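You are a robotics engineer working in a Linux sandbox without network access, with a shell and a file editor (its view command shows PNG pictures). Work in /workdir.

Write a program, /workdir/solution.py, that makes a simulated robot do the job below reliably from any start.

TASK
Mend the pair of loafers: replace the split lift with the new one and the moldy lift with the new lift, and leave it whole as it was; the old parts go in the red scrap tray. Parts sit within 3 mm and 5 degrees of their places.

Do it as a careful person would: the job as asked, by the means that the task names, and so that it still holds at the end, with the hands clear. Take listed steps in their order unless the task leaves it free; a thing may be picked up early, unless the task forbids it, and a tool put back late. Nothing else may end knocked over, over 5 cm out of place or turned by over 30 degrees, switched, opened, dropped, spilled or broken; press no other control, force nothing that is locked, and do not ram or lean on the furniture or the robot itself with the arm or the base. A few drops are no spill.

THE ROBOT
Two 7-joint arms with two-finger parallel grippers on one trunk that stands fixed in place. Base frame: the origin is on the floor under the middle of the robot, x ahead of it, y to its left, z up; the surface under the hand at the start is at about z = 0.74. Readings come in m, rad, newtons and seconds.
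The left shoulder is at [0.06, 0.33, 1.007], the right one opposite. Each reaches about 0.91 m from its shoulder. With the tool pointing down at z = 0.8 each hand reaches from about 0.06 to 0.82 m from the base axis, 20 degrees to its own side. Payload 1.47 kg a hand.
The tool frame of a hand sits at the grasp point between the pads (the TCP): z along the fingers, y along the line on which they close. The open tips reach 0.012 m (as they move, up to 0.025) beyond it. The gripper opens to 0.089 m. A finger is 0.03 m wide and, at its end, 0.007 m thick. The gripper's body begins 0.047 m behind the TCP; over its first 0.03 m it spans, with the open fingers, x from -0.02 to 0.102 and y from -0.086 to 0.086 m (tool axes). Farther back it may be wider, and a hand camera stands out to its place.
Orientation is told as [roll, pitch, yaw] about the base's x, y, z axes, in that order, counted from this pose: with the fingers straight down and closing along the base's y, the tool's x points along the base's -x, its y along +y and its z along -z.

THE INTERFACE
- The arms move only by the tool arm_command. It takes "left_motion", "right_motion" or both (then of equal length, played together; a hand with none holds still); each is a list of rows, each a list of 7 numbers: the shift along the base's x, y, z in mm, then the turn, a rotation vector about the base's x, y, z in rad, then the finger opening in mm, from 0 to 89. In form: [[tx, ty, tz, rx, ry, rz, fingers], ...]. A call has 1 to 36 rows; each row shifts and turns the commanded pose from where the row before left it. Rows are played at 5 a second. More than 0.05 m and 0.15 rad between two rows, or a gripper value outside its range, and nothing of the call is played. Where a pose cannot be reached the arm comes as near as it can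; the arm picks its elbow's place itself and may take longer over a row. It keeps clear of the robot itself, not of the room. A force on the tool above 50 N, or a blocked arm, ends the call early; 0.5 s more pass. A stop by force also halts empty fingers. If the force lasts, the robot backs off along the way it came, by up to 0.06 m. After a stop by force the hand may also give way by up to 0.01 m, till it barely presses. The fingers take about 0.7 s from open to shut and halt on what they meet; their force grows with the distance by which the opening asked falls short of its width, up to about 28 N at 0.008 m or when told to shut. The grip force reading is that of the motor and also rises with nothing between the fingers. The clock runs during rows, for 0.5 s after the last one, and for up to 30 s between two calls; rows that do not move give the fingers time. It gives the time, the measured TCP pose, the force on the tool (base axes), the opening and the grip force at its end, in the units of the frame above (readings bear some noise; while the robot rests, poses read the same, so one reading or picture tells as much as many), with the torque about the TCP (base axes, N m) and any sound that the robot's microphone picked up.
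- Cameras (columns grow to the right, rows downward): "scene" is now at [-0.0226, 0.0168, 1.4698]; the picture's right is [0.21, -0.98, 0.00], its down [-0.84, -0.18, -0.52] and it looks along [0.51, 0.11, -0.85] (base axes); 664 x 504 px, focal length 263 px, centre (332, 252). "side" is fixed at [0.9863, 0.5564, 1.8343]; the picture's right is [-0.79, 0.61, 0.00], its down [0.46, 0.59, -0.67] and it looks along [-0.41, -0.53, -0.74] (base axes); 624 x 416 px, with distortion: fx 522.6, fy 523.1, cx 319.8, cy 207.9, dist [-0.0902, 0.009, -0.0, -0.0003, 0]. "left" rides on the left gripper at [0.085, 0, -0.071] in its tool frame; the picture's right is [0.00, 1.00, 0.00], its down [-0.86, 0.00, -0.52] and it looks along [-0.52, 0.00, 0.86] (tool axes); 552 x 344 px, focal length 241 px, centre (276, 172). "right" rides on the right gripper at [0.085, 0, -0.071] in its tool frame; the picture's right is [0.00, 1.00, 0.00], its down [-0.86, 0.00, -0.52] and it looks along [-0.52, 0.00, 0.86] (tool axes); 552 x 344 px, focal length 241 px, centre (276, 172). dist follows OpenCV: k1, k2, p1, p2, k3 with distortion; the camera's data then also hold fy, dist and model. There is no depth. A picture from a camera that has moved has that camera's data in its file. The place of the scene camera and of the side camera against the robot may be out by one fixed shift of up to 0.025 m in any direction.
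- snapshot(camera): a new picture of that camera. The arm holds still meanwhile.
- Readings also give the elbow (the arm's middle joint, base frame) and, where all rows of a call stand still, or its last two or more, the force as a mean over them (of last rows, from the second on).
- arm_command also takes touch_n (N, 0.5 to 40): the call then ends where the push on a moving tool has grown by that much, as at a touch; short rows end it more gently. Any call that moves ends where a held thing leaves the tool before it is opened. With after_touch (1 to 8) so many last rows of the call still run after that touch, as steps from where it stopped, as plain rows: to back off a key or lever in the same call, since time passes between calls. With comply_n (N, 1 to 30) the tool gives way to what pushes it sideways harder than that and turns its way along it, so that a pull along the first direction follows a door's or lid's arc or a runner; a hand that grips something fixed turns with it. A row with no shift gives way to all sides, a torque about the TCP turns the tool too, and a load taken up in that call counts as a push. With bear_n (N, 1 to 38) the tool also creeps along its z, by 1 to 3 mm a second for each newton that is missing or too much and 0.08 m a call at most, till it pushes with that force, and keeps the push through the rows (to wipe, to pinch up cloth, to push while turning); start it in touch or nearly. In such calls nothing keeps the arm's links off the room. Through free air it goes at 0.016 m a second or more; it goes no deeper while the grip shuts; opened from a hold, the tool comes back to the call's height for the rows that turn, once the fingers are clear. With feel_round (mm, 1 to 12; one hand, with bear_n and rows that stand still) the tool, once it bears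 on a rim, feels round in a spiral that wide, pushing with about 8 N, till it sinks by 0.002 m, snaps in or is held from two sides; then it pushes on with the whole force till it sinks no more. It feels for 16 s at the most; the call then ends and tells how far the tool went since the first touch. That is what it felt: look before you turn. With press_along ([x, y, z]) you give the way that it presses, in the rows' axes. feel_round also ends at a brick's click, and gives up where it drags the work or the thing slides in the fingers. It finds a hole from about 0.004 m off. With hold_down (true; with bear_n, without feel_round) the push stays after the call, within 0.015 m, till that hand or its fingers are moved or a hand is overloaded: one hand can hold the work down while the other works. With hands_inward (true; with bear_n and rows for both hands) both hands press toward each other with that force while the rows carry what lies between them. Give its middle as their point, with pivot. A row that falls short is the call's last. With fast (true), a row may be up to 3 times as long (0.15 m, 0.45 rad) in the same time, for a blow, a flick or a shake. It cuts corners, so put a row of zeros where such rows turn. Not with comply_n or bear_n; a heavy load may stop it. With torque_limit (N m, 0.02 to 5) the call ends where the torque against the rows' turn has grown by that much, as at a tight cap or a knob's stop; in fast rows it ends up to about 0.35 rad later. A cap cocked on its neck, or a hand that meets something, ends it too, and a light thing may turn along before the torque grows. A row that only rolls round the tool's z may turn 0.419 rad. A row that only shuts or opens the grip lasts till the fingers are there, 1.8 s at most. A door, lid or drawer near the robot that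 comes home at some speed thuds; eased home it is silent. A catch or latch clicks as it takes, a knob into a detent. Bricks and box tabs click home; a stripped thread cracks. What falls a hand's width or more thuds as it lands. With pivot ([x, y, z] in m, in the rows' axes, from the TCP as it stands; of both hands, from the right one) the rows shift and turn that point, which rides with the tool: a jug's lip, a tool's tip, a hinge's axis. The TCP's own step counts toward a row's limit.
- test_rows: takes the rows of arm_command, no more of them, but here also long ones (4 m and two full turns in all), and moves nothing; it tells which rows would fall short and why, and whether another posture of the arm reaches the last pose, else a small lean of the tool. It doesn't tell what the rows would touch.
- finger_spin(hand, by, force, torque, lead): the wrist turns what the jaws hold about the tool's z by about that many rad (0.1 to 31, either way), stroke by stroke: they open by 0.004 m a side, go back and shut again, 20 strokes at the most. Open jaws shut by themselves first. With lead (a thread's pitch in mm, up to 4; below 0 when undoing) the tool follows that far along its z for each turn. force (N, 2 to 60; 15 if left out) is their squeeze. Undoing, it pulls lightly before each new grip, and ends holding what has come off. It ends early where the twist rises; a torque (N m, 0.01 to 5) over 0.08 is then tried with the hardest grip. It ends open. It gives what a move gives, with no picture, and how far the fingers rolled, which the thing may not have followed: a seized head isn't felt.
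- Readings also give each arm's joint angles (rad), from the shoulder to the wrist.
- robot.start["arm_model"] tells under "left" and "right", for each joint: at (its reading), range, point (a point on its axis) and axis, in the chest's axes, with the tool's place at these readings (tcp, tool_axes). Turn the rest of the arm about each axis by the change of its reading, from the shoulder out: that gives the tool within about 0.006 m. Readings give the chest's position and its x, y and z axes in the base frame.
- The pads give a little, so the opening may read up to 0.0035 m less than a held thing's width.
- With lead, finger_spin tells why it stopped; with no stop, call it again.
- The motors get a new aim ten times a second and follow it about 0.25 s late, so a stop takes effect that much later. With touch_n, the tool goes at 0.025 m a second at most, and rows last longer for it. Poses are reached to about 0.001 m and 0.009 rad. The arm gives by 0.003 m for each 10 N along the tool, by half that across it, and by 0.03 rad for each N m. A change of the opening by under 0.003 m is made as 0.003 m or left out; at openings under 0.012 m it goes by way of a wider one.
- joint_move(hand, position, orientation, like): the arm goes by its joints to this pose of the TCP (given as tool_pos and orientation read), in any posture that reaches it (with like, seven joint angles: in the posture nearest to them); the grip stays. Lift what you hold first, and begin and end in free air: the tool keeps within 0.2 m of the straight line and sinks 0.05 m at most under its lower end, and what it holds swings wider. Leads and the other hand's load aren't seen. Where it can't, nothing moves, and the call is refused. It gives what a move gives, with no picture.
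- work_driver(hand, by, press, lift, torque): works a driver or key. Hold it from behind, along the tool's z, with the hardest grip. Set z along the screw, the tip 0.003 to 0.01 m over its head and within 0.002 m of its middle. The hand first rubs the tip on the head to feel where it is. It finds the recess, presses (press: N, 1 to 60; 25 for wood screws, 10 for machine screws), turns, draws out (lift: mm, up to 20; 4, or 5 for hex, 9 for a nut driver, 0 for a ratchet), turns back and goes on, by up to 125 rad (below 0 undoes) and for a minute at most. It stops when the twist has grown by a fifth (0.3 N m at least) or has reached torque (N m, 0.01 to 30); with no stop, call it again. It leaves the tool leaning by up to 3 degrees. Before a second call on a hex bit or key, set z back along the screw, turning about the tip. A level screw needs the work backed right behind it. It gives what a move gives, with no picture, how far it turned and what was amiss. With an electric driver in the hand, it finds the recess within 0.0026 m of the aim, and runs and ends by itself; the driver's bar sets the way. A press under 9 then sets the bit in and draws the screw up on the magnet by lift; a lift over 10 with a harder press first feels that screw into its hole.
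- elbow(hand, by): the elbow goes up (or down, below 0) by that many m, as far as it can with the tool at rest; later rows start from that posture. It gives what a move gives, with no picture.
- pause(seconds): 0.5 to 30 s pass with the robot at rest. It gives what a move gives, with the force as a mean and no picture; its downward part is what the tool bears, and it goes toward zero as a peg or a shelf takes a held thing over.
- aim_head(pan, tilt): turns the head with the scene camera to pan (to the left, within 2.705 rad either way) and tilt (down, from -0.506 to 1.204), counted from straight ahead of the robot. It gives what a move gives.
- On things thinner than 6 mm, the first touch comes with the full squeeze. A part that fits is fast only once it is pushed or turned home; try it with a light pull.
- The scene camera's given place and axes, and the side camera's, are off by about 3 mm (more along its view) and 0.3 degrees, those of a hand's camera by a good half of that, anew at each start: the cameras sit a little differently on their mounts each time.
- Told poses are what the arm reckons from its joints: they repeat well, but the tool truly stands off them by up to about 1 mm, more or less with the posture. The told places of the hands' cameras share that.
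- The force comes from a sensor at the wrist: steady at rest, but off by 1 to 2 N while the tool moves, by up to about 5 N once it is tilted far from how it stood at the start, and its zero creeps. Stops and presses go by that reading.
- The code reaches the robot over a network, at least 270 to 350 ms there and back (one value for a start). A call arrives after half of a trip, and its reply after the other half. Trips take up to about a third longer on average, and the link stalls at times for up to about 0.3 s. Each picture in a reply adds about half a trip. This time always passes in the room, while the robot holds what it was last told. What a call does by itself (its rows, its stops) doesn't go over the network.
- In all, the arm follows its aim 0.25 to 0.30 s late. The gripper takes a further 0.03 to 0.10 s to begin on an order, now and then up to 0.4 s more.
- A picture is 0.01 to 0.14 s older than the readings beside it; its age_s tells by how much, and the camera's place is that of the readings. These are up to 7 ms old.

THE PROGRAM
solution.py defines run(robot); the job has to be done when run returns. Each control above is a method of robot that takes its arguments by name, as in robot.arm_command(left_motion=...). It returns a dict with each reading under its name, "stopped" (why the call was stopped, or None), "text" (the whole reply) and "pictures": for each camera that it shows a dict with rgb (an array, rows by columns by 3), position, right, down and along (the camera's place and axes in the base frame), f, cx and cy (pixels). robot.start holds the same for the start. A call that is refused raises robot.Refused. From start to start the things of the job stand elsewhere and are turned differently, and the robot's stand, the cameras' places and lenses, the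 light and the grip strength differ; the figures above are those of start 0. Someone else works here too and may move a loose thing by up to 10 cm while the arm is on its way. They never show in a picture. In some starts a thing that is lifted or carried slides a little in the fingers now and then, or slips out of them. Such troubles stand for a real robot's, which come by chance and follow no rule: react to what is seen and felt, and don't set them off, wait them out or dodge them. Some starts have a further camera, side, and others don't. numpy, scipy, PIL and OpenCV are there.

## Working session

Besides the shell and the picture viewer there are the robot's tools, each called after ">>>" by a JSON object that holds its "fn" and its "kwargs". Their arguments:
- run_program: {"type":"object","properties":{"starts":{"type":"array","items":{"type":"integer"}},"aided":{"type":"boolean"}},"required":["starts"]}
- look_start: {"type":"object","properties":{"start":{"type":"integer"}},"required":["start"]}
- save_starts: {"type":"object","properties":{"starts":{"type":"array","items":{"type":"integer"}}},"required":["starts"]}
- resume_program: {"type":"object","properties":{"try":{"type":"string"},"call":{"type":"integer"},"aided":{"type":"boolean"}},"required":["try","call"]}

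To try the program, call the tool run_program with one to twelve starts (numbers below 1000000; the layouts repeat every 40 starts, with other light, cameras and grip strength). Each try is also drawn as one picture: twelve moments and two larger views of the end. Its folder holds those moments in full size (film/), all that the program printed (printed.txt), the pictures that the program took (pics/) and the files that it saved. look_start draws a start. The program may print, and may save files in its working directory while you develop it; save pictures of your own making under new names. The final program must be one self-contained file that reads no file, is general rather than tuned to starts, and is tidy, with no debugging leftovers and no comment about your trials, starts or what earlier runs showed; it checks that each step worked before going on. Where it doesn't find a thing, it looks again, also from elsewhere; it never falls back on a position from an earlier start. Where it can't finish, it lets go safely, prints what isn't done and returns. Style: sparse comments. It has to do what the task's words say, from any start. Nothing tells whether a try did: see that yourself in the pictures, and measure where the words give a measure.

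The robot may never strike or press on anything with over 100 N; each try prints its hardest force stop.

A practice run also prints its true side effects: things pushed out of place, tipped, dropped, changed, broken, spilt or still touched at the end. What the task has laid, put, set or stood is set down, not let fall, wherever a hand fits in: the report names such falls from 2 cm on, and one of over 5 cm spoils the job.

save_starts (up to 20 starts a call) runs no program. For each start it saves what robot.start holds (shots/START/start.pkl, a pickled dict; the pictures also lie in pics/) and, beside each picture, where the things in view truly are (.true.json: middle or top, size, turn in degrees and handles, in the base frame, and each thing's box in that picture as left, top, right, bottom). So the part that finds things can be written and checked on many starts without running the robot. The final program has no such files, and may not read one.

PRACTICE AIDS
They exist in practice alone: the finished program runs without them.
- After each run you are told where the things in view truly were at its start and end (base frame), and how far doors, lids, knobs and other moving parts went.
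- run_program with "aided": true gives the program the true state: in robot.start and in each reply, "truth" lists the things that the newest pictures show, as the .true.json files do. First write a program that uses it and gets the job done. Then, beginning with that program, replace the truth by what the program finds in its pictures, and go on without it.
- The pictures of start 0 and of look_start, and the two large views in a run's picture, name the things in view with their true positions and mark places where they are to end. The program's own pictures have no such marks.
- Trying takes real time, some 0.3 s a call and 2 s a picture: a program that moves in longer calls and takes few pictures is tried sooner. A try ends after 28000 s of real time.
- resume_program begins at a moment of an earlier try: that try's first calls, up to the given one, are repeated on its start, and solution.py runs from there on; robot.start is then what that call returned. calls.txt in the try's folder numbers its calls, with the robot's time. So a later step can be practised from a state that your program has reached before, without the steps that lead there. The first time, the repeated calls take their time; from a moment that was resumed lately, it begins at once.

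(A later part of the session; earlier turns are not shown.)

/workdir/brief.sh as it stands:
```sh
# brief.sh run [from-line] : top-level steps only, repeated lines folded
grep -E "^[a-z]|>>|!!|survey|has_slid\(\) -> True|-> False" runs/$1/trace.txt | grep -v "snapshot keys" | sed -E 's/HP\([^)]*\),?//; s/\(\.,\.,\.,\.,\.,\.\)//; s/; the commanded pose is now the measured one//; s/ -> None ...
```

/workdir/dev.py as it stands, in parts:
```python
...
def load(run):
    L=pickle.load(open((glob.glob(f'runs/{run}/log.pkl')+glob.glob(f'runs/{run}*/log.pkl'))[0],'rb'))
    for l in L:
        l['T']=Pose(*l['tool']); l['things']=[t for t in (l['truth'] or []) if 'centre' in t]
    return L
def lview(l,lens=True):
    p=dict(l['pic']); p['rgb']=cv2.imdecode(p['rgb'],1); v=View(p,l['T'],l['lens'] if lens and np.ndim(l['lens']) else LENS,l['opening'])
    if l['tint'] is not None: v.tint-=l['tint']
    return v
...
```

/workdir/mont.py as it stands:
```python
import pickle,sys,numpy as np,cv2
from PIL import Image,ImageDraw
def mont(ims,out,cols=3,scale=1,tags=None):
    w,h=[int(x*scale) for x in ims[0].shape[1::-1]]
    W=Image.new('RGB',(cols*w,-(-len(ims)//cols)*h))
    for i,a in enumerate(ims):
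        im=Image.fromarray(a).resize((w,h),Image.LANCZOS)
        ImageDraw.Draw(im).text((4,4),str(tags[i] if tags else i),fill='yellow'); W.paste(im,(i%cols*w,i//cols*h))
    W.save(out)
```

>>> {"fn": "run_program", "kwargs": {"starts": [3,4,7,9,12,13,15,16,17,18,20,22], "aided": true}}

```text
start 3: the program ran to its end; ended at 579 s after 334 calls; force stops 0; side effects: none; picture: runs/017_start3/film.png
truly, at the start (base frame, m): new lift middle [0.729, 0.002, 0.744], turned 53.0 degrees; brown lift middle [0.628, -0.038, 0.851], turned 180.0 degrees; new lift middle [0.674, 0.114, 0.744], turned 167.0 degrees; brown lift middle [0.492, -0.038, 0.851], turned 180.0 degrees; black heel cap middle [0.628, -0.038, 0.861], turned 180.0 degrees; black heel cap middle [0.492, -0.038, 0.861], turned 180.0 degrees; split lift middle [0.628, -0.038, 0.842], turned 180.0 degrees; moldy lift middle [0.492, -0.038, 0.842], turned 180.0 degrees; red scrap tray top [0.504, 0.124, 0.744], turned -8.0 degrees; red scrap tray middle [0.504, 0.124, 0.752], turned -8.0 degrees; leaflet middle [0.674, -0.332, 0.873], turned -176.0 degrees
truly, at the end (base frame, m): new lift middle [0.492, -0.038, 0.842], turned 180.0 degrees; brown lift middle [0.628, -0.038, 0.851], turned 180.0 degrees; new lift middle [0.628, -0.038, 0.842], turned -180.0 degrees; brown lift middle [0.492, -0.038, 0.851], turned 180.0 degrees; black heel cap middle [0.628, -0.038, 0.861], turned 179.0 degrees; black heel cap middle [0.492, -0.038, 0.861], turned 179.0 degrees; split lift middle [0.528, 0.12, 0.748], turned 172.0 degrees; moldy lift middle [0.471, 0.127, 0.748], turned -8.0 degrees; red scrap tray top [0.502, 0.124, 0.744], turned -8.0 degrees; red scrap tray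 middle [0.502, 0.124, 0.752], turned -8.0 degrees; leaflet middle [0.674, -0.332, 0.873], turned -176.0 degrees; sign mast middle [0.865, -0.1, 0.834], turned 0.0 degrees; medium post middle [0.845, -0.025, 0.778], turned -180.0 degrees
Setback: the fingers missed the new lift.
Both loafers are mended and the old lifts are in the tray.

start 4: the program ran to its end; ended at 577 s after 339 calls; force stops 0; side effects: none; picture: runs/017_start4/film.png
truly, at the start (base frame, m): new lift middle [0.694, 0.122, 0.744], turned 2.0 degrees; brown lift middle [0.648, 0.028, 0.851], turned -135.0 degrees; new lift middle [0.543, -0.17, 0.744], turned 15.0 degrees; brown lift middle [0.552, -0.068, 0.851], turned -135.0 degrees; black heel cap middle [0.648, 0.028, 0.861], turned -135.0 degrees; black heel cap middle [0.552, -0.068, 0.861], turned -135.0 degrees; split lift middle [0.648, 0.028, 0.842], turned -135.0 degrees; moldy lift middle [0.552, -0.068, 0.842], turned -135.0 degrees; red scrap tray top [0.41, 0.014, 0.744], turned -135.0 degrees; red scrap tray middle [0.41, 0.014, 0.752], turned -135.0 degrees
truly, at the end (base frame, m): new lift middle [0.648, 0.028, 0.842], turned -135.0 degrees; brown lift middle [0.648, 0.028, 0.851], turned -135.0 degrees; new lift middle [0.552, -0.068, 0.842], turned -135.0 degrees; brown lift middle [0.552, -0.068, 0.851], turned -135.0 degrees; black heel cap middle [0.648, 0.028, 0.861], turned -134.0 degrees; black heel cap middle [0.552, -0.068, 0.861], turned -135.0 degrees; split lift middle [0.392, -0.004, 0.748], turned -135.0 degrees; moldy lift middle [0.434, 0.035, 0.748], turned -134.0 degrees; red scrap tray top [0.411, 0.015, 0.744], turned -135.0 degrees; red scrap tray middle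 [0.411, 0.015, 0.752], turned -135.0 degrees; leaflet middle [0.876, -0.19, 0.873], turned -136.0 degrees; sign mast middle [0.859, 0.152, 0.834], turned 45.0 degrees; medium post middle [0.792, 0.191, 0.778], turned -135.0 degrees
Both loafers are mended and the old lifts are in the tray.

start 7: the program ran to its end; ended at 652 s after 385 calls; force stops 0; side effects: none; picture: runs/017_start7/film.png
truly, at the start (base frame, m): new lift middle [0.707, -0.119, 0.744], turned 166.0 degrees; brown lift middle [0.578, -0.088, 0.851], turned 180.0 degrees; new lift middle [0.357, -0.075, 0.744], turned 144.0 degrees; brown lift middle [0.442, -0.088, 0.851], turned 180.0 degrees; black heel cap middle [0.578, -0.088, 0.861], turned 180.0 degrees; black heel cap middle [0.442, -0.088, 0.861], turned 180.0 degrees; split lift middle [0.578, -0.088, 0.842], turned 180.0 degrees; moldy lift middle [0.442, -0.088, 0.842], turned 180.0 degrees; red scrap tray top [0.4, 0.07, 0.744], turned -180.0 degrees; red scrap tray middle [0.4, 0.07, 0.752], turned -180.0 degrees; leaflet middle [0.536, -0.414, 0.873], turned 179.0 degrees
truly, at the end (base frame, m): new lift middle [0.442, -0.088, 0.842], turned 180.0 degrees; brown lift middle [0.578, -0.088, 0.851], turned -180.0 degrees; new lift middle [0.578, -0.088, 0.842], turned -180.0 degrees; brown lift middle [0.442, -0.088, 0.851], turned 180.0 degrees; black heel cap middle [0.578, -0.088, 0.861], turned -180.0 degrees; black heel cap middle [0.442, -0.088, 0.861], turned 179.0 degrees; split lift middle [0.377, 0.069, 0.748], turned -180.0 degrees; moldy lift middle [0.434, 0.071, 0.748], turned -179.0 degrees; red scrap tray top [0.404, 0.07, 0.744], turned -180.0 degrees; red scrap tray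 middle [0.404, 0.07, 0.752], turned -180.0 degrees; leaflet middle [0.536, -0.414, 0.873], turned 179.0 degrees; sign mast middle [0.815, -0.15, 0.834], turned 0.0 degrees; medium post middle [0.795, -0.075, 0.778], turned -180.0 degrees
Both loafers are mended and the old lifts are in the tray.

start 9: the program ran to its end; ended at 580 s after 348 calls; force stops 0; side effects: none; picture: runs/017_start9/film.png
truly, at the start (base frame, m): new lift middle [0.596, 0.092, 0.744], turned -6.0 degrees; brown lift middle [0.628, -0.038, 0.851], turned -180.0 degrees; new lift middle [0.726, -0.002, 0.744], turned -24.0 degrees; brown lift middle [0.492, -0.038, 0.851], turned -180.0 degrees; black heel cap middle [0.628, -0.038, 0.861], turned -180.0 degrees; black heel cap middle [0.492, -0.038, 0.861], turned -180.0 degrees; split lift middle [0.628, -0.038, 0.842], turned -180.0 degrees; moldy lift middle [0.492, -0.038, 0.842], turned -180.0 degrees; red scrap tray top [0.45, 0.12, 0.744], turned -180.0 degrees; red scrap tray middle [0.45, 0.12, 0.752], turned -180.0 degrees; leaflet middle [0.601, -0.367, 0.873], turned -179.0 degrees
truly, at the end (base frame, m): new lift middle [0.628, -0.038, 0.842], turned 180.0 degrees; brown lift middle [0.628, -0.038, 0.851], turned -180.0 degrees; new lift middle [0.492, -0.038, 0.842], turned 180.0 degrees; brown lift middle [0.492, -0.038, 0.851], turned -180.0 degrees; black heel cap middle [0.628, -0.038, 0.861], turned 180.0 degrees; black heel cap middle [0.492, -0.038, 0.861], turned 180.0 degrees; split lift middle [0.423, 0.119, 0.748], turned 180.0 degrees; moldy lift middle [0.482, 0.12, 0.748], turned -180.0 degrees; red scrap tray top [0.452, 0.12, 0.744], turned -180.0 degrees; red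 scrap tray middle [0.452, 0.12, 0.752], turned -180.0 degrees; leaflet middle [0.601, -0.367, 0.873], turned -179.0 degrees; sign mast middle [0.865, -0.1, 0.834], turned 0.0 degrees; medium post middle [0.845, -0.025, 0.778], turned -180.0 degrees
Both loafers are mended and the old lifts are in the tray.

start 12: the program ran to its end; ended at 546 s after 328 calls; force stops 0; side effects: none; picture: runs/017_start12/film.png
truly, at the start (base frame, m): new lift middle [0.313, -0.023, 0.744], turned 35.0 degrees; brown lift middle [0.528, -0.038, 0.851], turned -180.0 degrees; new lift middle [0.653, -0.125, 0.744], turned -133.0 degrees; brown lift middle [0.392, -0.038, 0.851], turned -180.0 degrees; black heel cap middle [0.528, -0.038, 0.861], turned -180.0 degrees; black heel cap middle [0.392, -0.038, 0.861], turned -180.0 degrees; split lift middle [0.528, -0.038, 0.842], turned -180.0 degrees; moldy lift middle [0.392, -0.038, 0.842], turned -180.0 degrees; red scrap tray top [0.461, 0.094, 0.744], turned 2.0 degrees; red scrap tray middle [0.461, 0.094, 0.752], turned 2.0 degrees; leaflet middle [0.543, -0.347, 0.873], turned -174.0 degrees
truly, at the end (base frame, m): new lift middle [0.528, -0.038, 0.842], turned -180.0 degrees; brown lift middle [0.528, -0.038, 0.851], turned 180.0 degrees; new lift middle [0.392, -0.038, 0.842], turned -180.0 degrees; brown lift middle [0.392, -0.038, 0.851], turned -180.0 degrees; black heel cap middle [0.528, -0.038, 0.861], turned -179.0 degrees; black heel cap middle [0.392, -0.038, 0.861], turned -180.0 degrees; split lift middle [0.437, 0.092, 0.748], turned -178.0 degrees; moldy lift middle [0.496, 0.092, 0.748], turned -178.0 degrees; red scrap tray top [0.464, 0.094, 0.744], turned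 2.0 degrees; red scrap tray middle [0.464, 0.094, 0.752], turned 2.0 degrees; leaflet middle [0.543, -0.347, 0.873], turned -174.0 degrees; sign mast middle [0.765, -0.1, 0.834], turned 0.0 degrees; medium post middle [0.745, -0.025, 0.778], turned -180.0 degrees
Both loafers are mended and the old lifts are in the tray.

start 13: the program ran to its end; ended at 644 s after 376 calls; force stops 0; side effects: none; picture: runs/017_start13/film.png
truly, at the start (base frame, m): new lift middle [0.627, -0.003, 0.744], turned 98.0 degrees; brown lift middle [0.578, -0.138, 0.851], turned -180.0 degrees; new lift middle [0.708, -0.217, 0.744], turned 147.0 degrees; brown lift middle [0.442, -0.138, 0.851], turned -180.0 degrees; black heel cap middle [0.578, -0.138, 0.861], turned -180.0 degrees; black heel cap middle [0.442, -0.138, 0.861], turned -180.0 degrees; split lift middle [0.578, -0.138, 0.842], turned -180.0 degrees; moldy lift middle [0.442, -0.138, 0.842], turned -180.0 degrees; red scrap tray top [0.4, 0.02, 0.744], turned -180.0 degrees; red scrap tray middle [0.4, 0.02, 0.752], turned -180.0 degrees; leaflet middle [0.521, -0.454, 0.873], turned -176.0 degrees
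truly, at the end (base frame, m): new lift middle [0.578, -0.137, 0.842], turned 178.0 degrees; brown lift middle [0.578, -0.138, 0.851], turned 179.0 degrees; new lift middle [0.442, -0.138, 0.842], turned 180.0 degrees; brown lift middle [0.442, -0.138, 0.851], turned 180.0 degrees; black heel cap middle [0.578, -0.138, 0.861], turned 180.0 degrees; black heel cap middle [0.442, -0.138, 0.861], turned -179.0 degrees; split lift middle [0.426, 0.019, 0.748], turned -180.0 degrees; moldy lift middle [0.368, 0.018, 0.748], turned 0.0 degrees; red scrap tray top [0.398, 0.02, 0.744], turned -180.0 degrees; red scrap tray middle [0.398, 0.02, 0.752], turned -180.0 degrees; leaflet middle [0.521, -0.454, 0.873], turned -176.0 degrees; sign mast middle [0.815, -0.2, 0.834], turned 0.0 degrees; medium post middle [0.795, -0.125, 0.778], turned -180.0 degrees
Setback: a part slipped out of the right hand.
Both loafers are mended and the old lifts are in the tray.

start 15: the program ran to its end; ended at 615 s after 347 calls; force stops 0; side effects: none; picture: runs/017_start15/film.png
truly, at the start (base frame, m): new lift middle [0.736, -0.064, 0.744], turned -6.0 degrees; brown lift middle [0.628, -0.138, 0.851], turned -180.0 degrees; new lift middle [0.599, 0.045, 0.744], turned 92.0 degrees; brown lift middle [0.492, -0.138, 0.851], turned -180.0 degrees; black heel cap middle [0.628, -0.138, 0.861], turned -180.0 degrees; black heel cap middle [0.492, -0.138, 0.861], turned -180.0 degrees; split lift middle [0.628, -0.138, 0.842], turned -180.0 degrees; moldy lift middle [0.492, -0.138, 0.842], turned -180.0 degrees; red scrap tray top [0.45, 0.02, 0.744], turned -180.0 degrees; red scrap tray middle [0.45, 0.02, 0.752], turned -180.0 degrees; leaflet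 middle [0.607, -0.437, 0.873], turned -176.0 degrees
truly, at the end (base frame, m): new lift middle [0.492, -0.138, 0.842], turned 1.0 degrees; brown lift middle [0.628, -0.138, 0.851], turned -178.0 degrees; new lift middle [0.628, -0.138, 0.842], turned -178.0 degrees; brown lift middle [0.492, -0.138, 0.851], turned -180.0 degrees; black heel cap middle [0.628, -0.138, 0.861], turned -178.0 degrees; black heel cap middle [0.492, -0.138, 0.861], turned -180.0 degrees; split lift middle [0.428, 0.02, 0.748], turned -180.0 degrees; moldy lift middle [0.483, 0.017, 0.748], turned -2.0 degrees; red scrap tray top [0.454, 0.02, 0.744], turned 180.0 degrees; red scrap tray middle [0.454, 0.02, 0.752], turned 180.0 degrees; leaflet middle [0.607, -0.437, 0.873], turned -176.0 degrees; sign mast middle [0.865, -0.2, 0.834], turned 0.0 degrees; medium post middle [0.845, -0.125, 0.778], turned -180.0 degrees
Setback: the new lift is not where it was.
Both loafers are mended and the old lifts are in the tray.

start 16: the program ran to its end; ended at 781 s after 481 calls; force stops 0; side effects: none; picture: runs/017_start16/film.png
truly, at the start (base frame, m): new lift middle [0.755, 0.157, 0.744], turned -55.0 degrees; brown lift middle [0.628, -0.038, 0.851], turned -180.0 degrees; new lift middle [0.705, 0.03, 0.744], turned -95.0 degrees; brown lift middle [0.492, -0.038, 0.851], turned -180.0 degrees; black heel cap middle [0.628, -0.038, 0.861], turned -180.0 degrees; black heel cap middle [0.492, -0.038, 0.861], turned -180.0 degrees; split lift middle [0.628, -0.038, 0.842], turned -180.0 degrees; moldy lift middle [0.492, -0.038, 0.842], turned -180.0 degrees; red scrap tray top [0.536, 0.135, 0.744], turned -28.0 degrees; red scrap tray middle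 [0.536, 0.135, 0.752], turned -28.0 degrees; leaflet middle [0.629, -0.334, 0.873], turned 176.0 degrees
truly, at the end (base frame, m): new lift middle [0.628, -0.037, 0.842], turned 179.0 degrees; brown lift middle [0.628, -0.037, 0.851], turned 179.0 degrees; new lift middle [0.492, -0.038, 0.842], turned -179.0 degrees; brown lift middle [0.492, -0.038, 0.851], turned -179.0 degrees; black heel cap middle [0.628, -0.038, 0.861], turned 179.0 degrees; black heel cap middle [0.492, -0.038, 0.861], turned -180.0 degrees; split lift middle [0.515, 0.149, 0.748], turned 152.0 degrees; moldy lift middle [0.566, 0.118, 0.748], turned 152.0 degrees; red scrap tray top [0.539, 0.133, 0.744], turned -28.0 degrees; red scrap tray middle [0.539, 0.133, 0.752], turned -28.0 degrees; leaflet middle [0.629, -0.334, 0.873], turned 176.0 degrees; sign mast middle [0.865, -0.1, 0.834], turned 0.0 degrees; medium post middle [0.845, -0.025, 0.778], turned -180.0 degrees
Setback: a part slipped out of the left hand.
Both loafers are mended and the old lifts are in the tray.

start 17: the program ran to its end; ended at 624 s after 370 calls; force stops 0; side effects: none; picture: runs/017_start17/film.png
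truly, at the start (base frame, m): new lift middle [0.635, -0.047, 0.744], turned 56.0 degrees; brown lift middle [0.628, -0.188, 0.851], turned -180.0 degrees; new lift middle [0.732, -0.11, 0.744], turned 63.0 degrees; brown lift middle [0.492, -0.188, 0.851], turned -180.0 degrees; black heel cap middle [0.628, -0.188, 0.861], turned -180.0 degrees; black heel cap middle [0.492, -0.188, 0.861], turned -180.0 degrees; split lift middle [0.628, -0.188, 0.842], turned -180.0 degrees; moldy lift middle [0.492, -0.188, 0.842], turned -180.0 degrees; red scrap tray top [0.45, -0.03, 0.744], turned -180.0 degrees; red scrap tray middle [0.45, -0.03, 0.752], turned -180.0 degrees
truly, at the end (base frame, m): new lift middle [0.628, -0.188, 0.842], turned 179.0 degrees; brown lift middle [0.628, -0.187, 0.851], turned 179.0 degrees; new lift middle [0.493, -0.188, 0.842], turned -180.0 degrees; brown lift middle [0.492, -0.188, 0.851], turned 180.0 degrees; black heel cap middle [0.628, -0.188, 0.861], turned 179.0 degrees; black heel cap middle [0.492, -0.188, 0.861], turned 180.0 degrees; split lift middle [0.426, -0.027, 0.748], turned 179.0 degrees; moldy lift middle [0.484, -0.032, 0.748], turned -179.0 degrees; red scrap tray top [0.453, -0.03, 0.744], turned -180.0 degrees; red scrap tray middle [0.453, -0.03, 0.752], turned -180.0 degrees; leaflet middle [0.684, -0.487, 0.873], turned 173.0 degrees
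Setback: the brown lift is not where it was.
Both loafers are mended and the old lifts are in the tray.

start 18: the program ran to its end; ended at 568 s after 348 calls; force stops 0; side effects: none; picture: runs/017_start18/film.png
truly, at the start (base frame, m): new lift middle [0.656, 0.046, 0.744], turned 76.0 degrees; brown lift middle [0.528, -0.038, 0.851], turned -180.0 degrees; new lift middle [0.314, -0.042, 0.744], turned -68.0 degrees; brown lift middle [0.392, -0.038, 0.851], turned -180.0 degrees; black heel cap middle [0.528, -0.038, 0.861], turned -180.0 degrees; black heel cap middle [0.392, -0.038, 0.861], turned -180.0 degrees; split lift middle [0.528, -0.038, 0.842], turned -180.0 degrees; moldy lift middle [0.392, -0.038, 0.842], turned -180.0 degrees; red scrap tray top [0.458, 0.126, 0.744], turned 145.0 degrees; leaflet middle [0.499, -0.372, 0.873], turned -179.0 degrees; red scrap tray middle [0.458, 0.126, 0.752], turned 145.0 degrees; sign mast middle [0.765, -0.1, 0.834], turned 0.0 degrees
truly, at the end (base frame, m): new lift middle [0.528, -0.038, 0.842], turned -180.0 degrees; brown lift middle [0.528, -0.038, 0.851], turned -180.0 degrees; new lift middle [0.392, -0.038, 0.842], turned -180.0 degrees; brown lift middle [0.392, -0.038, 0.851], turned 180.0 degrees; black heel cap middle [0.528, -0.038, 0.861], turned -180.0 degrees; black heel cap middle [0.392, -0.038, 0.861], turned -179.0 degrees; split lift middle [0.479, 0.111, 0.748], turned 145.0 degrees; moldy lift middle [0.431, 0.145, 0.748], turned 145.0 degrees; red scrap tray top [0.456, 0.127, 0.744], turned 145.0 degrees; red scrap tray middle [0.456, 0.127, 0.752], turned 145.0 degrees; leaflet middle [0.499, -0.372, 0.873], turned -179.0 degrees; sign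 mast middle [0.765, -0.1, 0.834], turned 0.0 degrees; medium post middle [0.745, -0.025, 0.778], turned -180.0 degrees
Setback: the left arm stopped on its way: out of reach.
Both loafers are mended and the old lifts are in the tray.

start 20: the program ran to its end; ended at 977 s after 633 calls; force stops 0; side effects: none; picture: runs/017_start20/film.png
truly, at the start (base frame, m): new lift middle [0.605, -0.131, 0.744], turned -86.0 degrees; brown lift middle [0.528, -0.088, 0.851], turned -180.0 degrees; new lift middle [0.512, 0.053, 0.744], turned 156.0 degrees; brown lift middle [0.392, -0.088, 0.851], turned -180.0 degrees; black heel cap middle [0.528, -0.088, 0.861], turned -180.0 degrees; black heel cap middle [0.392, -0.088, 0.861], turned -180.0 degrees; split lift middle [0.528, -0.088, 0.842], turned -180.0 degrees; moldy lift middle [0.392, -0.088, 0.842], turned -180.0 degrees; red scrap tray top [0.35, 0.07, 0.744], turned -180.0 degrees; red scrap tray middle [0.35, 0.07, 0.752], turned -180.0 degrees; leaflet middle [0.502, -0.393, 0.873], turned -177.0 degrees
truly, at the end (base frame, m): new lift middle [0.605, -0.131, 0.744], turned -86.0 degrees; brown lift middle [0.6, 0.069, 0.744], turned -172.0 degrees; new lift middle [0.296, -0.037, 0.744], turned -120.0 degrees; brown lift middle [0.392, -0.088, 0.851], turned -180.0 degrees; black heel cap middle [0.632, -0.01, 0.745], turned 173.0 degrees; black heel cap middle [0.392, -0.088, 0.861], turned -180.0 degrees; split lift middle [0.326, 0.071, 0.748], turned 175.0 degrees; moldy lift middle [0.392, -0.088, 0.842], turned -180.0 degrees; red scrap tray top [0.35, 0.07, 0.744], turned -180.0 degrees; red scrap tray middle [0.35, 0.07, 0.752], turned -180.0 degrees
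Setback: the left arm stopped on its way: out of reach.
Setback: the left arm stopped on its way: out of reach.
Setback: the left arm stopped on its way: out of reach.
Setback: the new lift does not go onto the pins.
Setback: the new lift does not go onto the pins.
Setback: the new lift does not go onto the pins.
Setback: the new lift does not go onto the pins.
Setback: the new lift does not go onto the pins.
Setback: the new lift does not go onto the pins.
Setback: the new lift does not go onto the pins.
Setback: the new lift does not go onto the pins.
Not done: the heel with the split lift is not mended; the heel with the moldy lift is not mended; the moldy lift was not set down in the tray.

start 22: the program ran to its end; ended at 896 s after 499 calls; force stops 4, the hardest at 73 N; side effects: none; picture: runs/017_start22/film.png
truly, at the start (base frame, m): new lift middle [0.702, 0.078, 0.744], turned -58.0 degrees; brown lift middle [0.578, -0.038, 0.851], turned -180.0 degrees; new lift middle [0.355, 0.008, 0.744], turned -141.0 degrees; brown lift middle [0.442, -0.038, 0.851], turned -180.0 degrees; black heel cap middle [0.578, -0.038, 0.861], turned -180.0 degrees; black heel cap middle [0.442, -0.038, 0.861], turned -180.0 degrees; split lift middle [0.578, -0.038, 0.842], turned -180.0 degrees; moldy lift middle [0.442, -0.038, 0.842], turned -180.0 degrees; red scrap tray top [0.473, 0.133, 0.744], turned 21.0 degrees; leaflet middle [0.527, -0.352, 0.873], turned -176.0 degrees; red scrap tray middle [0.473, 0.133, 0.752], turned 21.0 degrees
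truly, at the end (base frame, m): new lift middle [0.578, -0.038, 0.842], turned 180.0 degrees; brown lift middle [0.579, -0.038, 0.851], turned -180.0 degrees; new lift middle [0.442, -0.038, 0.842], turned 180.0 degrees; brown lift middle [0.442, -0.038, 0.851], turned -180.0 degrees; black heel cap middle [0.578, -0.038, 0.861], turned 179.0 degrees; black heel cap middle [0.455, 0.116, 0.749], turned -151.0 degrees; split lift middle [0.5, 0.144, 0.748], turned -157.0 degrees; moldy lift middle [0.446, 0.121, 0.758], turned -158.0 degrees; red scrap tray top [0.476, 0.133, 0.744], turned 22.0 degrees; leaflet middle [0.547, -0.408, 0.873], turned 172.0 degrees; footstool carton middle [0.723, -0.7, 1.05], turned -179.0 degrees; footstool carton middle [0.72, -0.7, 1.15], turned 180.0 degrees; sign mast middle [0.815, -0.1, 0.834], turned 0.0 degrees; footstool carton middle [0.326, -0.7, 1.05], turned -179.0 degrees; footstool carton middle [0.321, -0.7, 1.15], turned 180.0 degrees; sign mast middle [0.88, -0.1, 0.834], turned -180.0 degrees
Setback: a part slipped out of the left hand.
Setback: a part slipped out of the left hand.
Setback: something is in the way of the heel cap.
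Setback: the heel cap is not where it was.
Setback: the heel cap is not where it was.
Setback: no heel cap was found within reach.
Setback: the heel cap is not where it was.
Setback: the right arm stopped on its way: stopped in row 6 (right hand): the force on the tool passed its limit at 50 N (the readings are from after the stop); the commanded pose is now the measured one.
Setback: the heel cap is not where it was.
Setback: the right arm stopped on its way: stopped in row 6 (right hand): the force on the tool passed its limit at 58 N (the readings are from after the stop); the commanded pose is now the measured one.
Setback: the right arm stopped on its way: stopped in row 6 (right hand): the force on the tool passed its limit at 73 N (the readings are from after the stop); the commanded pose is now the measured one.
Setback: the right arm stopped on its way: stopped in row 6 (right hand): the force on the tool passed its limit at 73 N (the readings are from after the stop); the commanded pose is now the measured one.
Not done: the heel with the moldy lift is not mended.
```

```bash
cd /workdir && W=260 sh brief.sh 017_start20 | sed -n 9,26p; echo ---; W=300 sh brief.sh 017_start18 | grep -A1 "reach"; echo ---; W=170 sh brief.sh 017_start22 | sed -n 22,70p
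```

```text
   >> jump failed Refused it found no way there; nothing moved
   >> jump 0.0 dq 1.28 err 0.0007 None None P(0.3272,0.0654,1.0403;-89.5)
   >> 129.0 None None P(0.2597,-0.1711,1.0308;-110.7) 0.0531 [0.2 0.2 0.5] (['chest position: [0.0002, 0.0, 1.007]', 'chest axes: [[1.0, -0.0001, 0.0], [0.0001, 1.0, 0.0], [0.0, 0.0, 1.0]]', 'head pan, tilt: [-0.11, 1.004]'], array([ 1.126,  0.555,  0.295,  1.
 survey !! Trouble the left arm stopped on its way: out of reach [t129 pic16]
scrap !! Trouble the left arm stopped on its way: out of reach [t129 pic16]
   >> jump failed Refused it found no way there; nothing moved
   >> jump 0.0 dq 1.28 err 0.0004 None None P(0.3272,0.0652,1.0398;-89.7)
   >> 137.9 None None P(0.2589,-0.1705,1.0299;-110.9) 0.0531 [-0.3 -0.3 -0.2] (['chest position: [0.0002, 0.0, 1.007]', 'chest axes: [[1.0, -0.0001, 0.0], [0.0001, 1.0, 0.0], [0.0, 0.0, 1.0]]', 'head pan, tilt: [-0.11, 1.004]'], array([ 1.112,  0.555,  0.316, 
 survey !! Trouble the left arm stopped on its way: out of reach [t138 pic17]
scrap !! Trouble the left arm stopped on its way: out of reach [t138 pic17]
   >> jump failed Refused it found no way there; nothing moved
   >> jump 0.0 dq 1.27 err 0.0004 None None P(0.3271,0.0650,1.0397;-89.8)
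   >> 147.0 None None P(0.2586,-0.1710,1.0293;-110.5) 0.0527 [-0.2  0.  -0.5] (['chest position: [0.0002, 0.0, 1.007]', 'chest axes: [[1.0, -0.0001, 0.0], [0.0001, 1.0, 0.0], [0.0, 0.0, 1.0]]', 'head pan, tilt: [-0.11, 1.004]'], array([ 1.114,  0.557,  0.318, 
 survey !! Trouble the left arm stopped on its way: out of reach [t147 pic18]
scrap !! Trouble the left arm stopped on its way: out of reach [t147 pic18]
scrap()  [t162 pic20]
pick_up((new lift@P(0.5120,0.0518,0.7400;-28.2),new lift@P(0.6044,-0.1301,0.7400;94.1)),)  [t179 pic23]
 has_slid() -> False  [t185 pic24]
---
 survey !! Trouble the left arm stopped on its way: out of reach [t366 pic46]
scrap !! Trouble the left arm stopped on its way: out of reach [t366 pic46]
scrap()  [t380 pic48]
---
put_on()  [t286 pic38]
pick_up((heel cap@P(0.6110,0.0897,0.7400;14.8)),)  [t307 pic41]
 has_slid() -> False  [t312 pic42]
put_on()  [t320 pic43]
   >> 335.0 snap None P(0.5780,-0.0393,0.8895;-90.1) 0.0 [-3.7  2.8 17.9] 
press()  [t337 pic43]
   >> 349.3 pop None P(0.4411,-0.0394,0.9009;-90.1) 0.0519 [ 0.1 -0.2 -0.5] 
take_off()  [t349 pic45]
   >> 354.4 thud stopped in row 4 (left hand): the held thing left the tool P(0.3466,0.0850,0.8508;-89.6) 0.04 [ 0.3  0.2 -0.5] 
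park !! Trouble a part slipped out of the left hand [t354 pic45]
 sits_on(heel cap,.) -> False  [t362 pic46]
 survey() ->  (new lift@P(0.3558,0.0086,0.7400;39.0),heel cap@P(0.4538,0.1145,0.7485;29.3))tray@P(0.4737,0.1328,0.7400;22.4) [t392 pic53]
recover()  [t392 pic53]
pick_up !! Trouble something is in the way of the heel cap [t418 pic55]
take_off()  [t437 pic57]
park()  [t452 pic58]
take_off()  [t468 pic60]
scrap()  [t485 pic62]
pick_up((new lift@P(0.3559,0.0082,0.7400;40.5)),)  [t511 pic65]
park()  [t524 pic66]
pick_up((new lift@P(0.3301,-0.0352,0.7400;58.6)),)  [t543 pic69]
 has_slid() -> False  [t553 pic70]
put_on()  [t561 pic71]
pick_up((brown lift@P(0.3465,0.0853,0.7400;0.7)),)  [t582 pic74]
 has_slid() -> False  [t589 pic75]
put_on()  [t597 pic76]
pick_up !! Trouble the heel cap is not where it was [t604 pic77]
 survey() ->  (heel cap@P(0.5519,-0.2941,0.7400;75.2))tray@P(0.4747,0.1324,0.7400;22.1) [t634 pic84]
pick_up !! Trouble the heel cap is not where it was [t655 pic86]
 survey() ->  (heel cap@None)tray@P(0.4745,0.1338,0.7400;22.1) [t717 pic99]
pick_up !! Trouble no heel cap was found within reach [t717 pic99]
 survey() ->  (heel cap@P(0.5334,-0.3506,0.7400;9.6))tray@P(0.4748,0.1334,0.7400;22.3) [t792 pic112]
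pick_up !! Trouble the heel cap is not where it was [t815 pic113]
   >> jump 1.4 dq 0.01 err 0.0031 None None P(0.7519,-0.0252,1.0288;-135.3)
 survey() ->  (heel cap@P(0.5394,-0.3843,0.7400;153.7))tray@P(0.4734,0.1329,0.7400;22.1) [t842 pic120]
   >> 858.8 None stopped in row 6 (right hand): the force on the tool passed its limit at 50 N (the readings are from after the stop) P(0.5470,-0.3756,0.8841;-26.4) 0.072
pick_up !! Trouble the right arm stopped on its way: stopped in row 6 (right hand): the force on the tool passed its limit at 50 N (the readings are from after the stop) 
pick_up !! Trouble the heel cap is not where it was [t866 pic121]
   >> 879.6 None stopped in row 6 (right hand): the force on the tool passed its limit at 58 N (the readings are from after the stop) P(0.6262,-0.4022,0.9287;76.5) 0.0668
pick_up !! Trouble the right arm stopped on its way: stopped in row 6 (right hand): the force on the tool passed its limit at 58 N (the readings are from after the stop) 
   >> 886.7 None stopped in row 6 (right hand): the force on the tool passed its limit at 73 N (the readings are from after the stop) P(0.6267,-0.4002,0.9274;76.4) 0.0672
pick_up !! Trouble the right arm stopped on its way: stopped in row 6 (right hand): the force on the tool passed its limit at 73 N (the readings are from after the stop) 
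   >> 893.5 None stopped in row 6 (right hand): the force on the tool passed its limit at 73 N (the readings are from after the stop) P(0.6270,-0.3988,0.9267;76.7) 0.0672
pick_up !! Trouble the right arm stopped on its way: stopped in row 6 (right hand): the force on the tool passed its limit at 73 N (the readings are from after the stop) 
```

View /workdir/runs/017_start22/film.png

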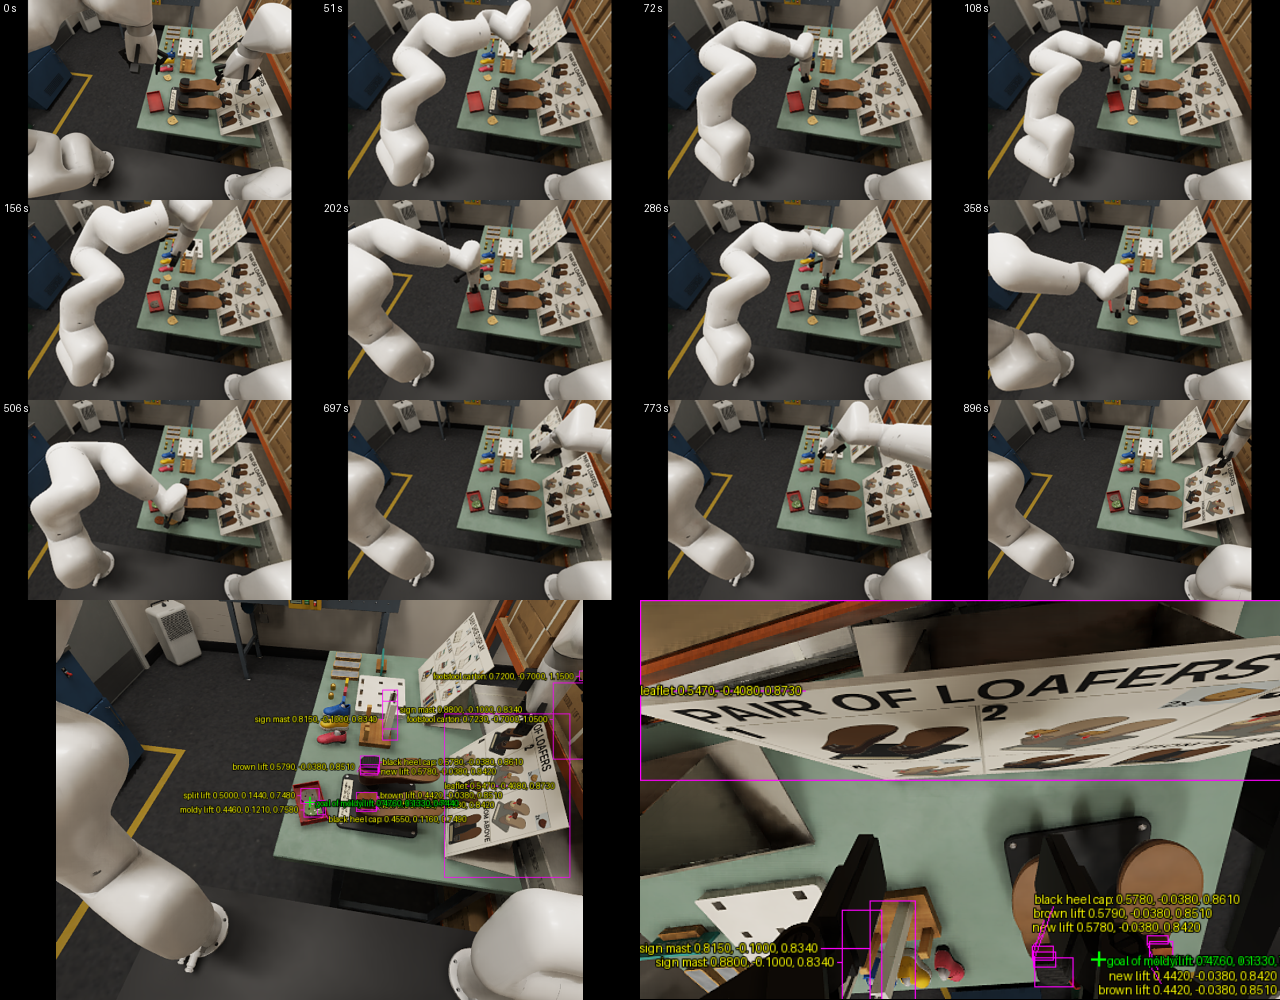

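```bash
cd /workdir && for s in 13 16 22; do echo == $s; grep -B5 -A7 "^[a-z_]* !! Trouble a part slipped" runs/017_start$s/trace.txt | grep -v "refine\|plan_\|find_again" | cut -c1-210; done; echo == 15; grep -B4 -A5 "not where" runs/017_start15/trace.txt | cut -c1-200;  echo == 3; grep -B5 -A2 "missed" runs/017_start3/trace.txt | cut -c1-200
```

```text
== 13
 lower(0.7647,5) -> -0.0002 [-0.1 -0.4 -0.2] [t268 pic35]
 close(heel cap@P(0.6826,-0.0605,0.7400;-2.0),G(-90,0.00)) -> True  [t270 pic36]
pick_up((heel cap@P(0.6826,-0.0605,0.7400;-2.0)),HP(0.5784,-0.1367,0.8380;-0.3)) -> None  [t272 pic36]
   >> 272.7 None stopped in row 1 (right hand): the held thing left the tool; the commanded pose is now the measured one P(0.6829,-0.0616,0.7886;-91.8) 0.0403 [ 0.3 -0.5  0.2] 
put_on !! Trouble a part slipped out of the right hand [t273 pic36]
 sits_on(HP(0.5784,-0.1367,0.8380;-0.3),heel cap,.) -> False  [t280 pic37]
 survey() -> (.,.,.,.,.,.) (new lift@P(0.7060,-0.2175,0.7400;-33.3),heel cap@P(0.6903,-0.0618,0.7400;-0.6))tray@P(0.3996,0.0208,0.7400;0.5) [t306 pic44]
recover(HP(0.5784,-0.1367,0.8380;-0.3)) -> None  [t306 pic44]
== 16
 close(brown lift@P(0.3875,-0.1325,0.7400;90.3),G(-90,0.00)) -> True  [t581 pic75]
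pick_up((brown lift@P(0.3875,-0.1325,0.7400;90.3)),HP(0.4918,-0.0384,0.8380;0.3)) -> None  [t583 pic75]
   >> jump failed Trouble a part slipped out of the left hand
   >> jump 2.7 dq 3.45 err 0.0 stopped (left hand): the held thing left the tool; the commanded pose is now the measured one thud P(0.4144,-0.1134,0.9155;61.8)
put_on !! Trouble a part slipped out of the left hand [t588 pic75]
 sits_on(HP(0.4918,-0.0384,0.8380;0.3),brown lift,.) -> False  [t596 pic76]
 survey() -> (.,.,.,.,.,.) (heel cap@P(0.3870,0.0363,0.7400;-0.1),brown lift@P(0.4042,-0.1297,0.7400;149.7))tray@P(0.5383,0.1321,0.7400;151.6) [t621 pic83]
recover(HP(0.4918,-0.0384,0.8380;0.3)) -> None  [t621 pic83]
== 22
 close(split lift@P(0.5782,-0.0383,0.8380;-0.0),G(-90,0.00)) -> True  [t125 pic15]
take_off(HP(0.5781,-0.0382,0.8380;-0.2)) -> None  [t128 pic15]
   >> jump failed Trouble a part slipped out of the left hand
   >> jump 2.2 dq 0.07 err 0.0 stopped (left hand): the held thing left the tool; the commanded pose is now the measured one thud P(0.4599,0.1125,0.9127;-70.1)
scrap !! Trouble a part slipped out of the left hand [t132 pic15]
 sits_on(HP(0.5781,-0.0382,0.8380;-0.2),split lift,.) -> False  [t140 pic16]
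 survey() -> (.,.,.,.,.,.) (new lift@P(0.3558,0.0086,0.7400;39.0),new lift@P(0.7008,0.0783,0.7400;120.7),heel cap@P(0.6101,0.0938,0.7400;15.2),brown lift@P(0.6581,0.1578,0.7400;0.2),split lift@P(0.4502,0.1339,0
recover(HP(0.5781,-0.0382,0.8380;-0.2)) -> None  [t169 pic23]
--
 close(heel cap@P(0.4412,-0.0382,0.8560;-0.2),G(-90,0.00)) -> True  [t347 pic45]
   >> 349.3 pop None P(0.4411,-0.0394,0.9009;-90.1) 0.0519 [ 0.1 -0.2 -0.5] 
take_off(HP(0.4419,-0.0383,0.8380;-0.5)) -> None  [t349 pic45]
   >> 354.4 thud stopped in row 4 (left hand): the held thing left the tool; the commanded pose is now the measured one P(0.3466,0.0850,0.8508;-89.6) 0.04 [ 0.3  0.2 -0.5] 
park !! Trouble a part slipped out of the left hand [t354 pic45]
 sits_on(HP(0.4419,-0.0383,0.8380;-0.5),heel cap,.) -> False  [t362 pic46]
 survey() -> (.,.,.,.,.,.) (new lift@P(0.3558,0.0086,0.7400;39.0),heel cap@P(0.4538,0.1145,0.7485;29.3))tray@P(0.4737,0.1328,0.7400;22.4) [t392 pic53]
recover(HP(0.4419,-0.0383,0.8380;-0.5)) -> None  [t392 pic53]
== 15
park(HP(0.4921,-0.1386,0.8380;0.3)) -> None  [t433 pic48]
 plan_grip((new lift@P(0.3861,-0.2138,0.7400;89.9)),HP(0.4921,-0.1386,0.8380;0.3)) -> (new lift@P(0.3861,-0.2138,0.7400;89.9),left,G(-90,0.00))  [t433 pic48]
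  refine(new lift,P(0.3861,-0.2138,0.7400;89.9),0.0050,0.0050) -> (0.3487,P(0.3914,-0.2129,0.7400;88.5))  [t450 pic49]
 find_again(new lift@P(0.4038,-0.2127,0.7400;-89.2)) -> 0.1740  [t450 pic49]
pick_up !! Trouble the new lift is not where it was [t450 pic49]
 plan_grip((new lift@P(0.4038,-0.2127,0.7400;-89.2)),HP(0.4921,-0.1386,0.8380;0.3)) -> (new lift@P(0.4038,-0.2127,0.7400;-89.2),left,G(90,-0.20))  [t450 pic49]
  refine(new lift,P(0.4038,-0.2127,0.7400;-89.2),0.0050,0.0050) -> (0.7999,P(0.4035,-0.2126,0.7400;-88.9))  [t455 pic50]
 find_again(new lift@P(0.4035,-0.2126,0.7400;-88.9)) -> 0.0006  [t455 pic50]
 lower(0.7972,5) -> 0.0005 [-0.3 -0.3  0. ] [t460 pic50]
  refine(new lift,P(0.4035,-0.2126,0.7400;-88.9),0.0050,0.0050) -> (0.7628,P(0.4044,-0.2129,0.7400;-88.8))  [t460 pic51]
== 3
  refine(new lift,P(0.7280,0.0029,0.7400;-127.3),0.0050,0.0050) -> (0.9089,P(0.7280,0.0028,0.7400;-127.4))  [t371 pic44]
 find_again(new lift@P(0.7280,0.0028,0.7400;-127.4)) -> 0.0002  [t371 pic44]
 lower(0.7658,5) -> 0.0012 [ 1.2  0.9 -0.7] [t376 pic44]
   >> 377.4 None stopped in row 1 (left hand): the held thing left the tool; the commanded pose is now the measured one P(0.7320,0.0056,0.7763;-157.6) 0.04 [-0.3  0.1  0.6] 
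 close(new lift@P(0.7280,0.0028,0.7400;-127.4),G(-30,0.30)) -> False  [t379 pic44]
pick_up !! Trouble the fingers missed the new lift [t379 pic44]
 plan_grip((new lift@None),HP(0.4923,-0.0392,0.8380;-0.1)) -> None  [t379 pic44]
 survey() -> (.,.,.,.,.,.) (new lift@P(0.7237,0.0186,0.7400;-130.1),heel cap@P(0.3879,0.0405,0.7400;-0.1),brown lift@P(0.3799,-0.0475,0.7400;74.9))tray@P(0.4996,0.1247,0.7400;172.0) [t410 pic51]
```

```bash
cd /workdir && grep -B12 "^park.*t433" runs/017_start15/trace.txt | cut -c1-200; grep -h "^ close" runs/01[567]_start*/trace.txt | grep -v "G(-\?90,0.00)" | sed -E 's/@P\([^)]*\)//' | cut -c1-60 | sort | uniq -c; cat > t.py <<'E'
from dev import *
ims=[];tags=[]
for run,ids in (('017_start15',(45,46,47,48,49)),('017_start3',(44,)),('017_start22',(54,55)),('017_start20',(24,))):
    L=load(run)
    for i in ids:
        ims.append(lview(L[i]).rgb.astype(np.uint8)); tags.append(f'{run} {i} {L[i]["tag"]}')
mont(ims,'v/a.png',3,.8,tags)
E
python t.py
```

```text
 lower(0.7972,5) -> 0.0006 [0.2 0.2 0.6] [t406 pic45]
  refine(new lift,P(0.7358,-0.0662,0.7400;173.9),0.0050,0.0050) -> (0.8152,P(0.7365,-0.0649,0.7400;173.6))  [t406 pic46]
 find_again(new lift@P(0.7365,-0.0649,0.7400;173.6)) -> 0.0017  [t406 pic46]
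 lower(0.7672,5) -> 0.0004 [0.1 0.  0.2] [t410 pic46]
  refine(new lift,P(0.7365,-0.0649,0.7400;173.6),0.0000,0.0060,0.0600) -> (0.6983,P(0.7365,-0.0649,0.7400;173.8))  [t413 pic47]
 close(new lift@P(0.7365,-0.0649,0.7400;173.6),G(-90,-0.20)) -> True  [t413 pic47]
pick_up((new lift@P(0.7365,-0.0649,0.7400;173.6)),HP(0.4921,-0.1386,0.8380;0.3)) -> None  [t415 pic47]
 plan_place(.,.,.,0.0120,HP(0.4921,-0.1386,0.8380;0.3)) -> P(0.3861,-0.2138,0.7400;89.9)  [t415 pic47]
   >> jump failed Refused it found no way there; nothing moved
   >> jump 0.0 dq 4.61 err 0.0007 None None P(0.7336,-0.0651,0.8880;83.8)
  lower(0.7656,3.5000) -> 0.0101 [-0.1  0.   0. ] [t430 pic48]
 set_down(P(0.3861,-0.2138,0.7400;89.9),0.0120) -> True  [t433 pic48]
park(HP(0.4921,-0.1386,0.8380;0.3)) -> None  [t433 pic48]
      1  close(brown lift,G(-15,0.15)) -> True  [t555 pic72]
      1  close(brown lift,G(-150,-0.20)) -> True  [t645 pic86]
      1  close(brown lift,G(-150,0.00)) -> True  [t487 pic58]
      1  close(brown lift,G(-180,0.15)) -> True  [t227 pic29]
      1  close(brown lift,G(60,0.00)) -> True  [t266 pic32]
      1  close(heel cap,G(-0,0.15)) -> True  [t281 pic37]
      1  close(heel cap,G(-180,0.00)) -> True  [t316 pic41]
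      1  close(heel cap,G(-180,0.00)) -> True  [t346 pic45]
      1  close(moldy lift,G(-0,0.00)) -> True  [t2027 pic380]
      1  close(moldy lift,G(-180,0.00)) -> False  [t2130 pic398]
      1  close(moldy lift,G(-180,0.00)) -> False  [t2148 pic400]
      1  close(moldy lift,G(-180,0.00)) -> False  [t2166 pic402]
      1  close(moldy lift,G(-180,0.00)) -> False  [t2184 pic404]
      1  close(moldy lift,G(-180,0.00)) -> False  [t2202 pic406]
      1  close(moldy lift,G(-180,0.00)) -> False  [t2219 pic408]
      1  close(moldy lift,G(-180,0.00)) -> False  [t2237 pic410]
      1  close(moldy lift,G(-180,0.00)) -> False  [t2255 pic412]
      1  close(moldy lift,G(-180,0.00)) -> False  [t2273 pic414]
      1  close(moldy lift,G(-180,0.00)) -> False  [t2291 pic416]
      1  close(moldy lift,G(-180,0.00)) -> False  [t2309 pic418]
      1  close(moldy lift,G(-180,0.00)) -> False  [t2328 pic420]
      1  close(moldy lift,G(-180,0.00)) -> False  [t2346 pic422]
      1  close(moldy lift,G(-180,0.00)) -> False  [t2364 pic424]
      1  close(moldy lift,G(-180,0.00)) -> False  [t2382 pic426]
      1  close(moldy lift,G(-180,0.00)) -> False  [t2400 pic428]
      1  close(moldy lift,G(-180,0.00)) -> False  [t2418 pic430]
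      1  close(moldy lift,G(-180,0.00)) -> False  [t2436 pic432]
      1  close(moldy lift,G(-180,0.00)) -> False  [t2454 pic434]
      1  close(moldy lift,G(-180,0.00)) -> False  [t2472 pic436]
      1  close(moldy lift,G(-180,0.00)) -> False  [t2490 pic438]
      1  close(moldy lift,G(-180,0.00)) -> False  [t2508 pic440]
      1  close(moldy lift,G(-180,0.00)) -> False  [t2526 pic442]
      1  close(new lift,G(-120,-0.20)) -> True  [t401 pic51]
      1  close(new lift,G(-135,0.45)) -> True  [t435 pic54]
      1  close(new lift,G(-150,-0.20)) -> True  [t171 pic21]
      1  close(new lift,G(-150,-0.20)) -> True  [t427 pic51]
      1  close(new lift,G(-180,-0.20)) -> True  [t152 pic20]
      1  close(new lift,G(-180,0.00)) -> True  [t150 pic20]
      1  close(new lift,G(-180,0.00)) -> True  [t491 pic62]
      1  close(new lift,G(-30,0.30)) -> False  [t379 pic44]
      1  close(new lift,G(-60,0.00)) -> True  [t508 pic65]
      1  close(new lift,G(-90,-0.20)) -> True  [t413 pic47]
      1  close(new lift,G(-90,0.15)) -> True  [t154 pic19]
      1  close(new lift,G(-90,0.15)) -> True  [t158 pic19]
      1  close(new lift,G(120,0.15)) -> True  [t506 pic66]
      1  close(new lift,G(135,-0.20)) -> True  [t152 pic19]
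      1  close(new lift,G(135,-0.20)) -> True  [t156 pic20]
      1  close(new lift,G(135,-0.20)) -> True  [t458 pic56]
      1  close(new lift,G(135,0.45)) -> True  [t578 pic73]
      1  close(new lift,G(150,0.15)) -> True  [t172 pic21]
      1  close(new lift,G(150,0.15)) -> True  [t464 pic57]
      1  close(new lift,G(165,0.30)) -> True  [t478 pic63]
      1  close(new lift,G(30,0.15)) -> True  [t443 pic56]
      1  close(new lift,G(45,-0.20)) -> True  [t153 pic19]
      1  close(new lift,G(45,-0.20)) -> True  [t160 pic20]
      1  close(new lift,G(60,-0.20)) -> True  [t513 pic62]
      1  close(new lift,G(60,0.00)) -> True  [t394 pic47]
      1  close(new lift,G(90,-0.20)) -> True  [t160 pic21]
      1  close(new lift,G(90,-0.20)) -> True  [t466 pic52]
```

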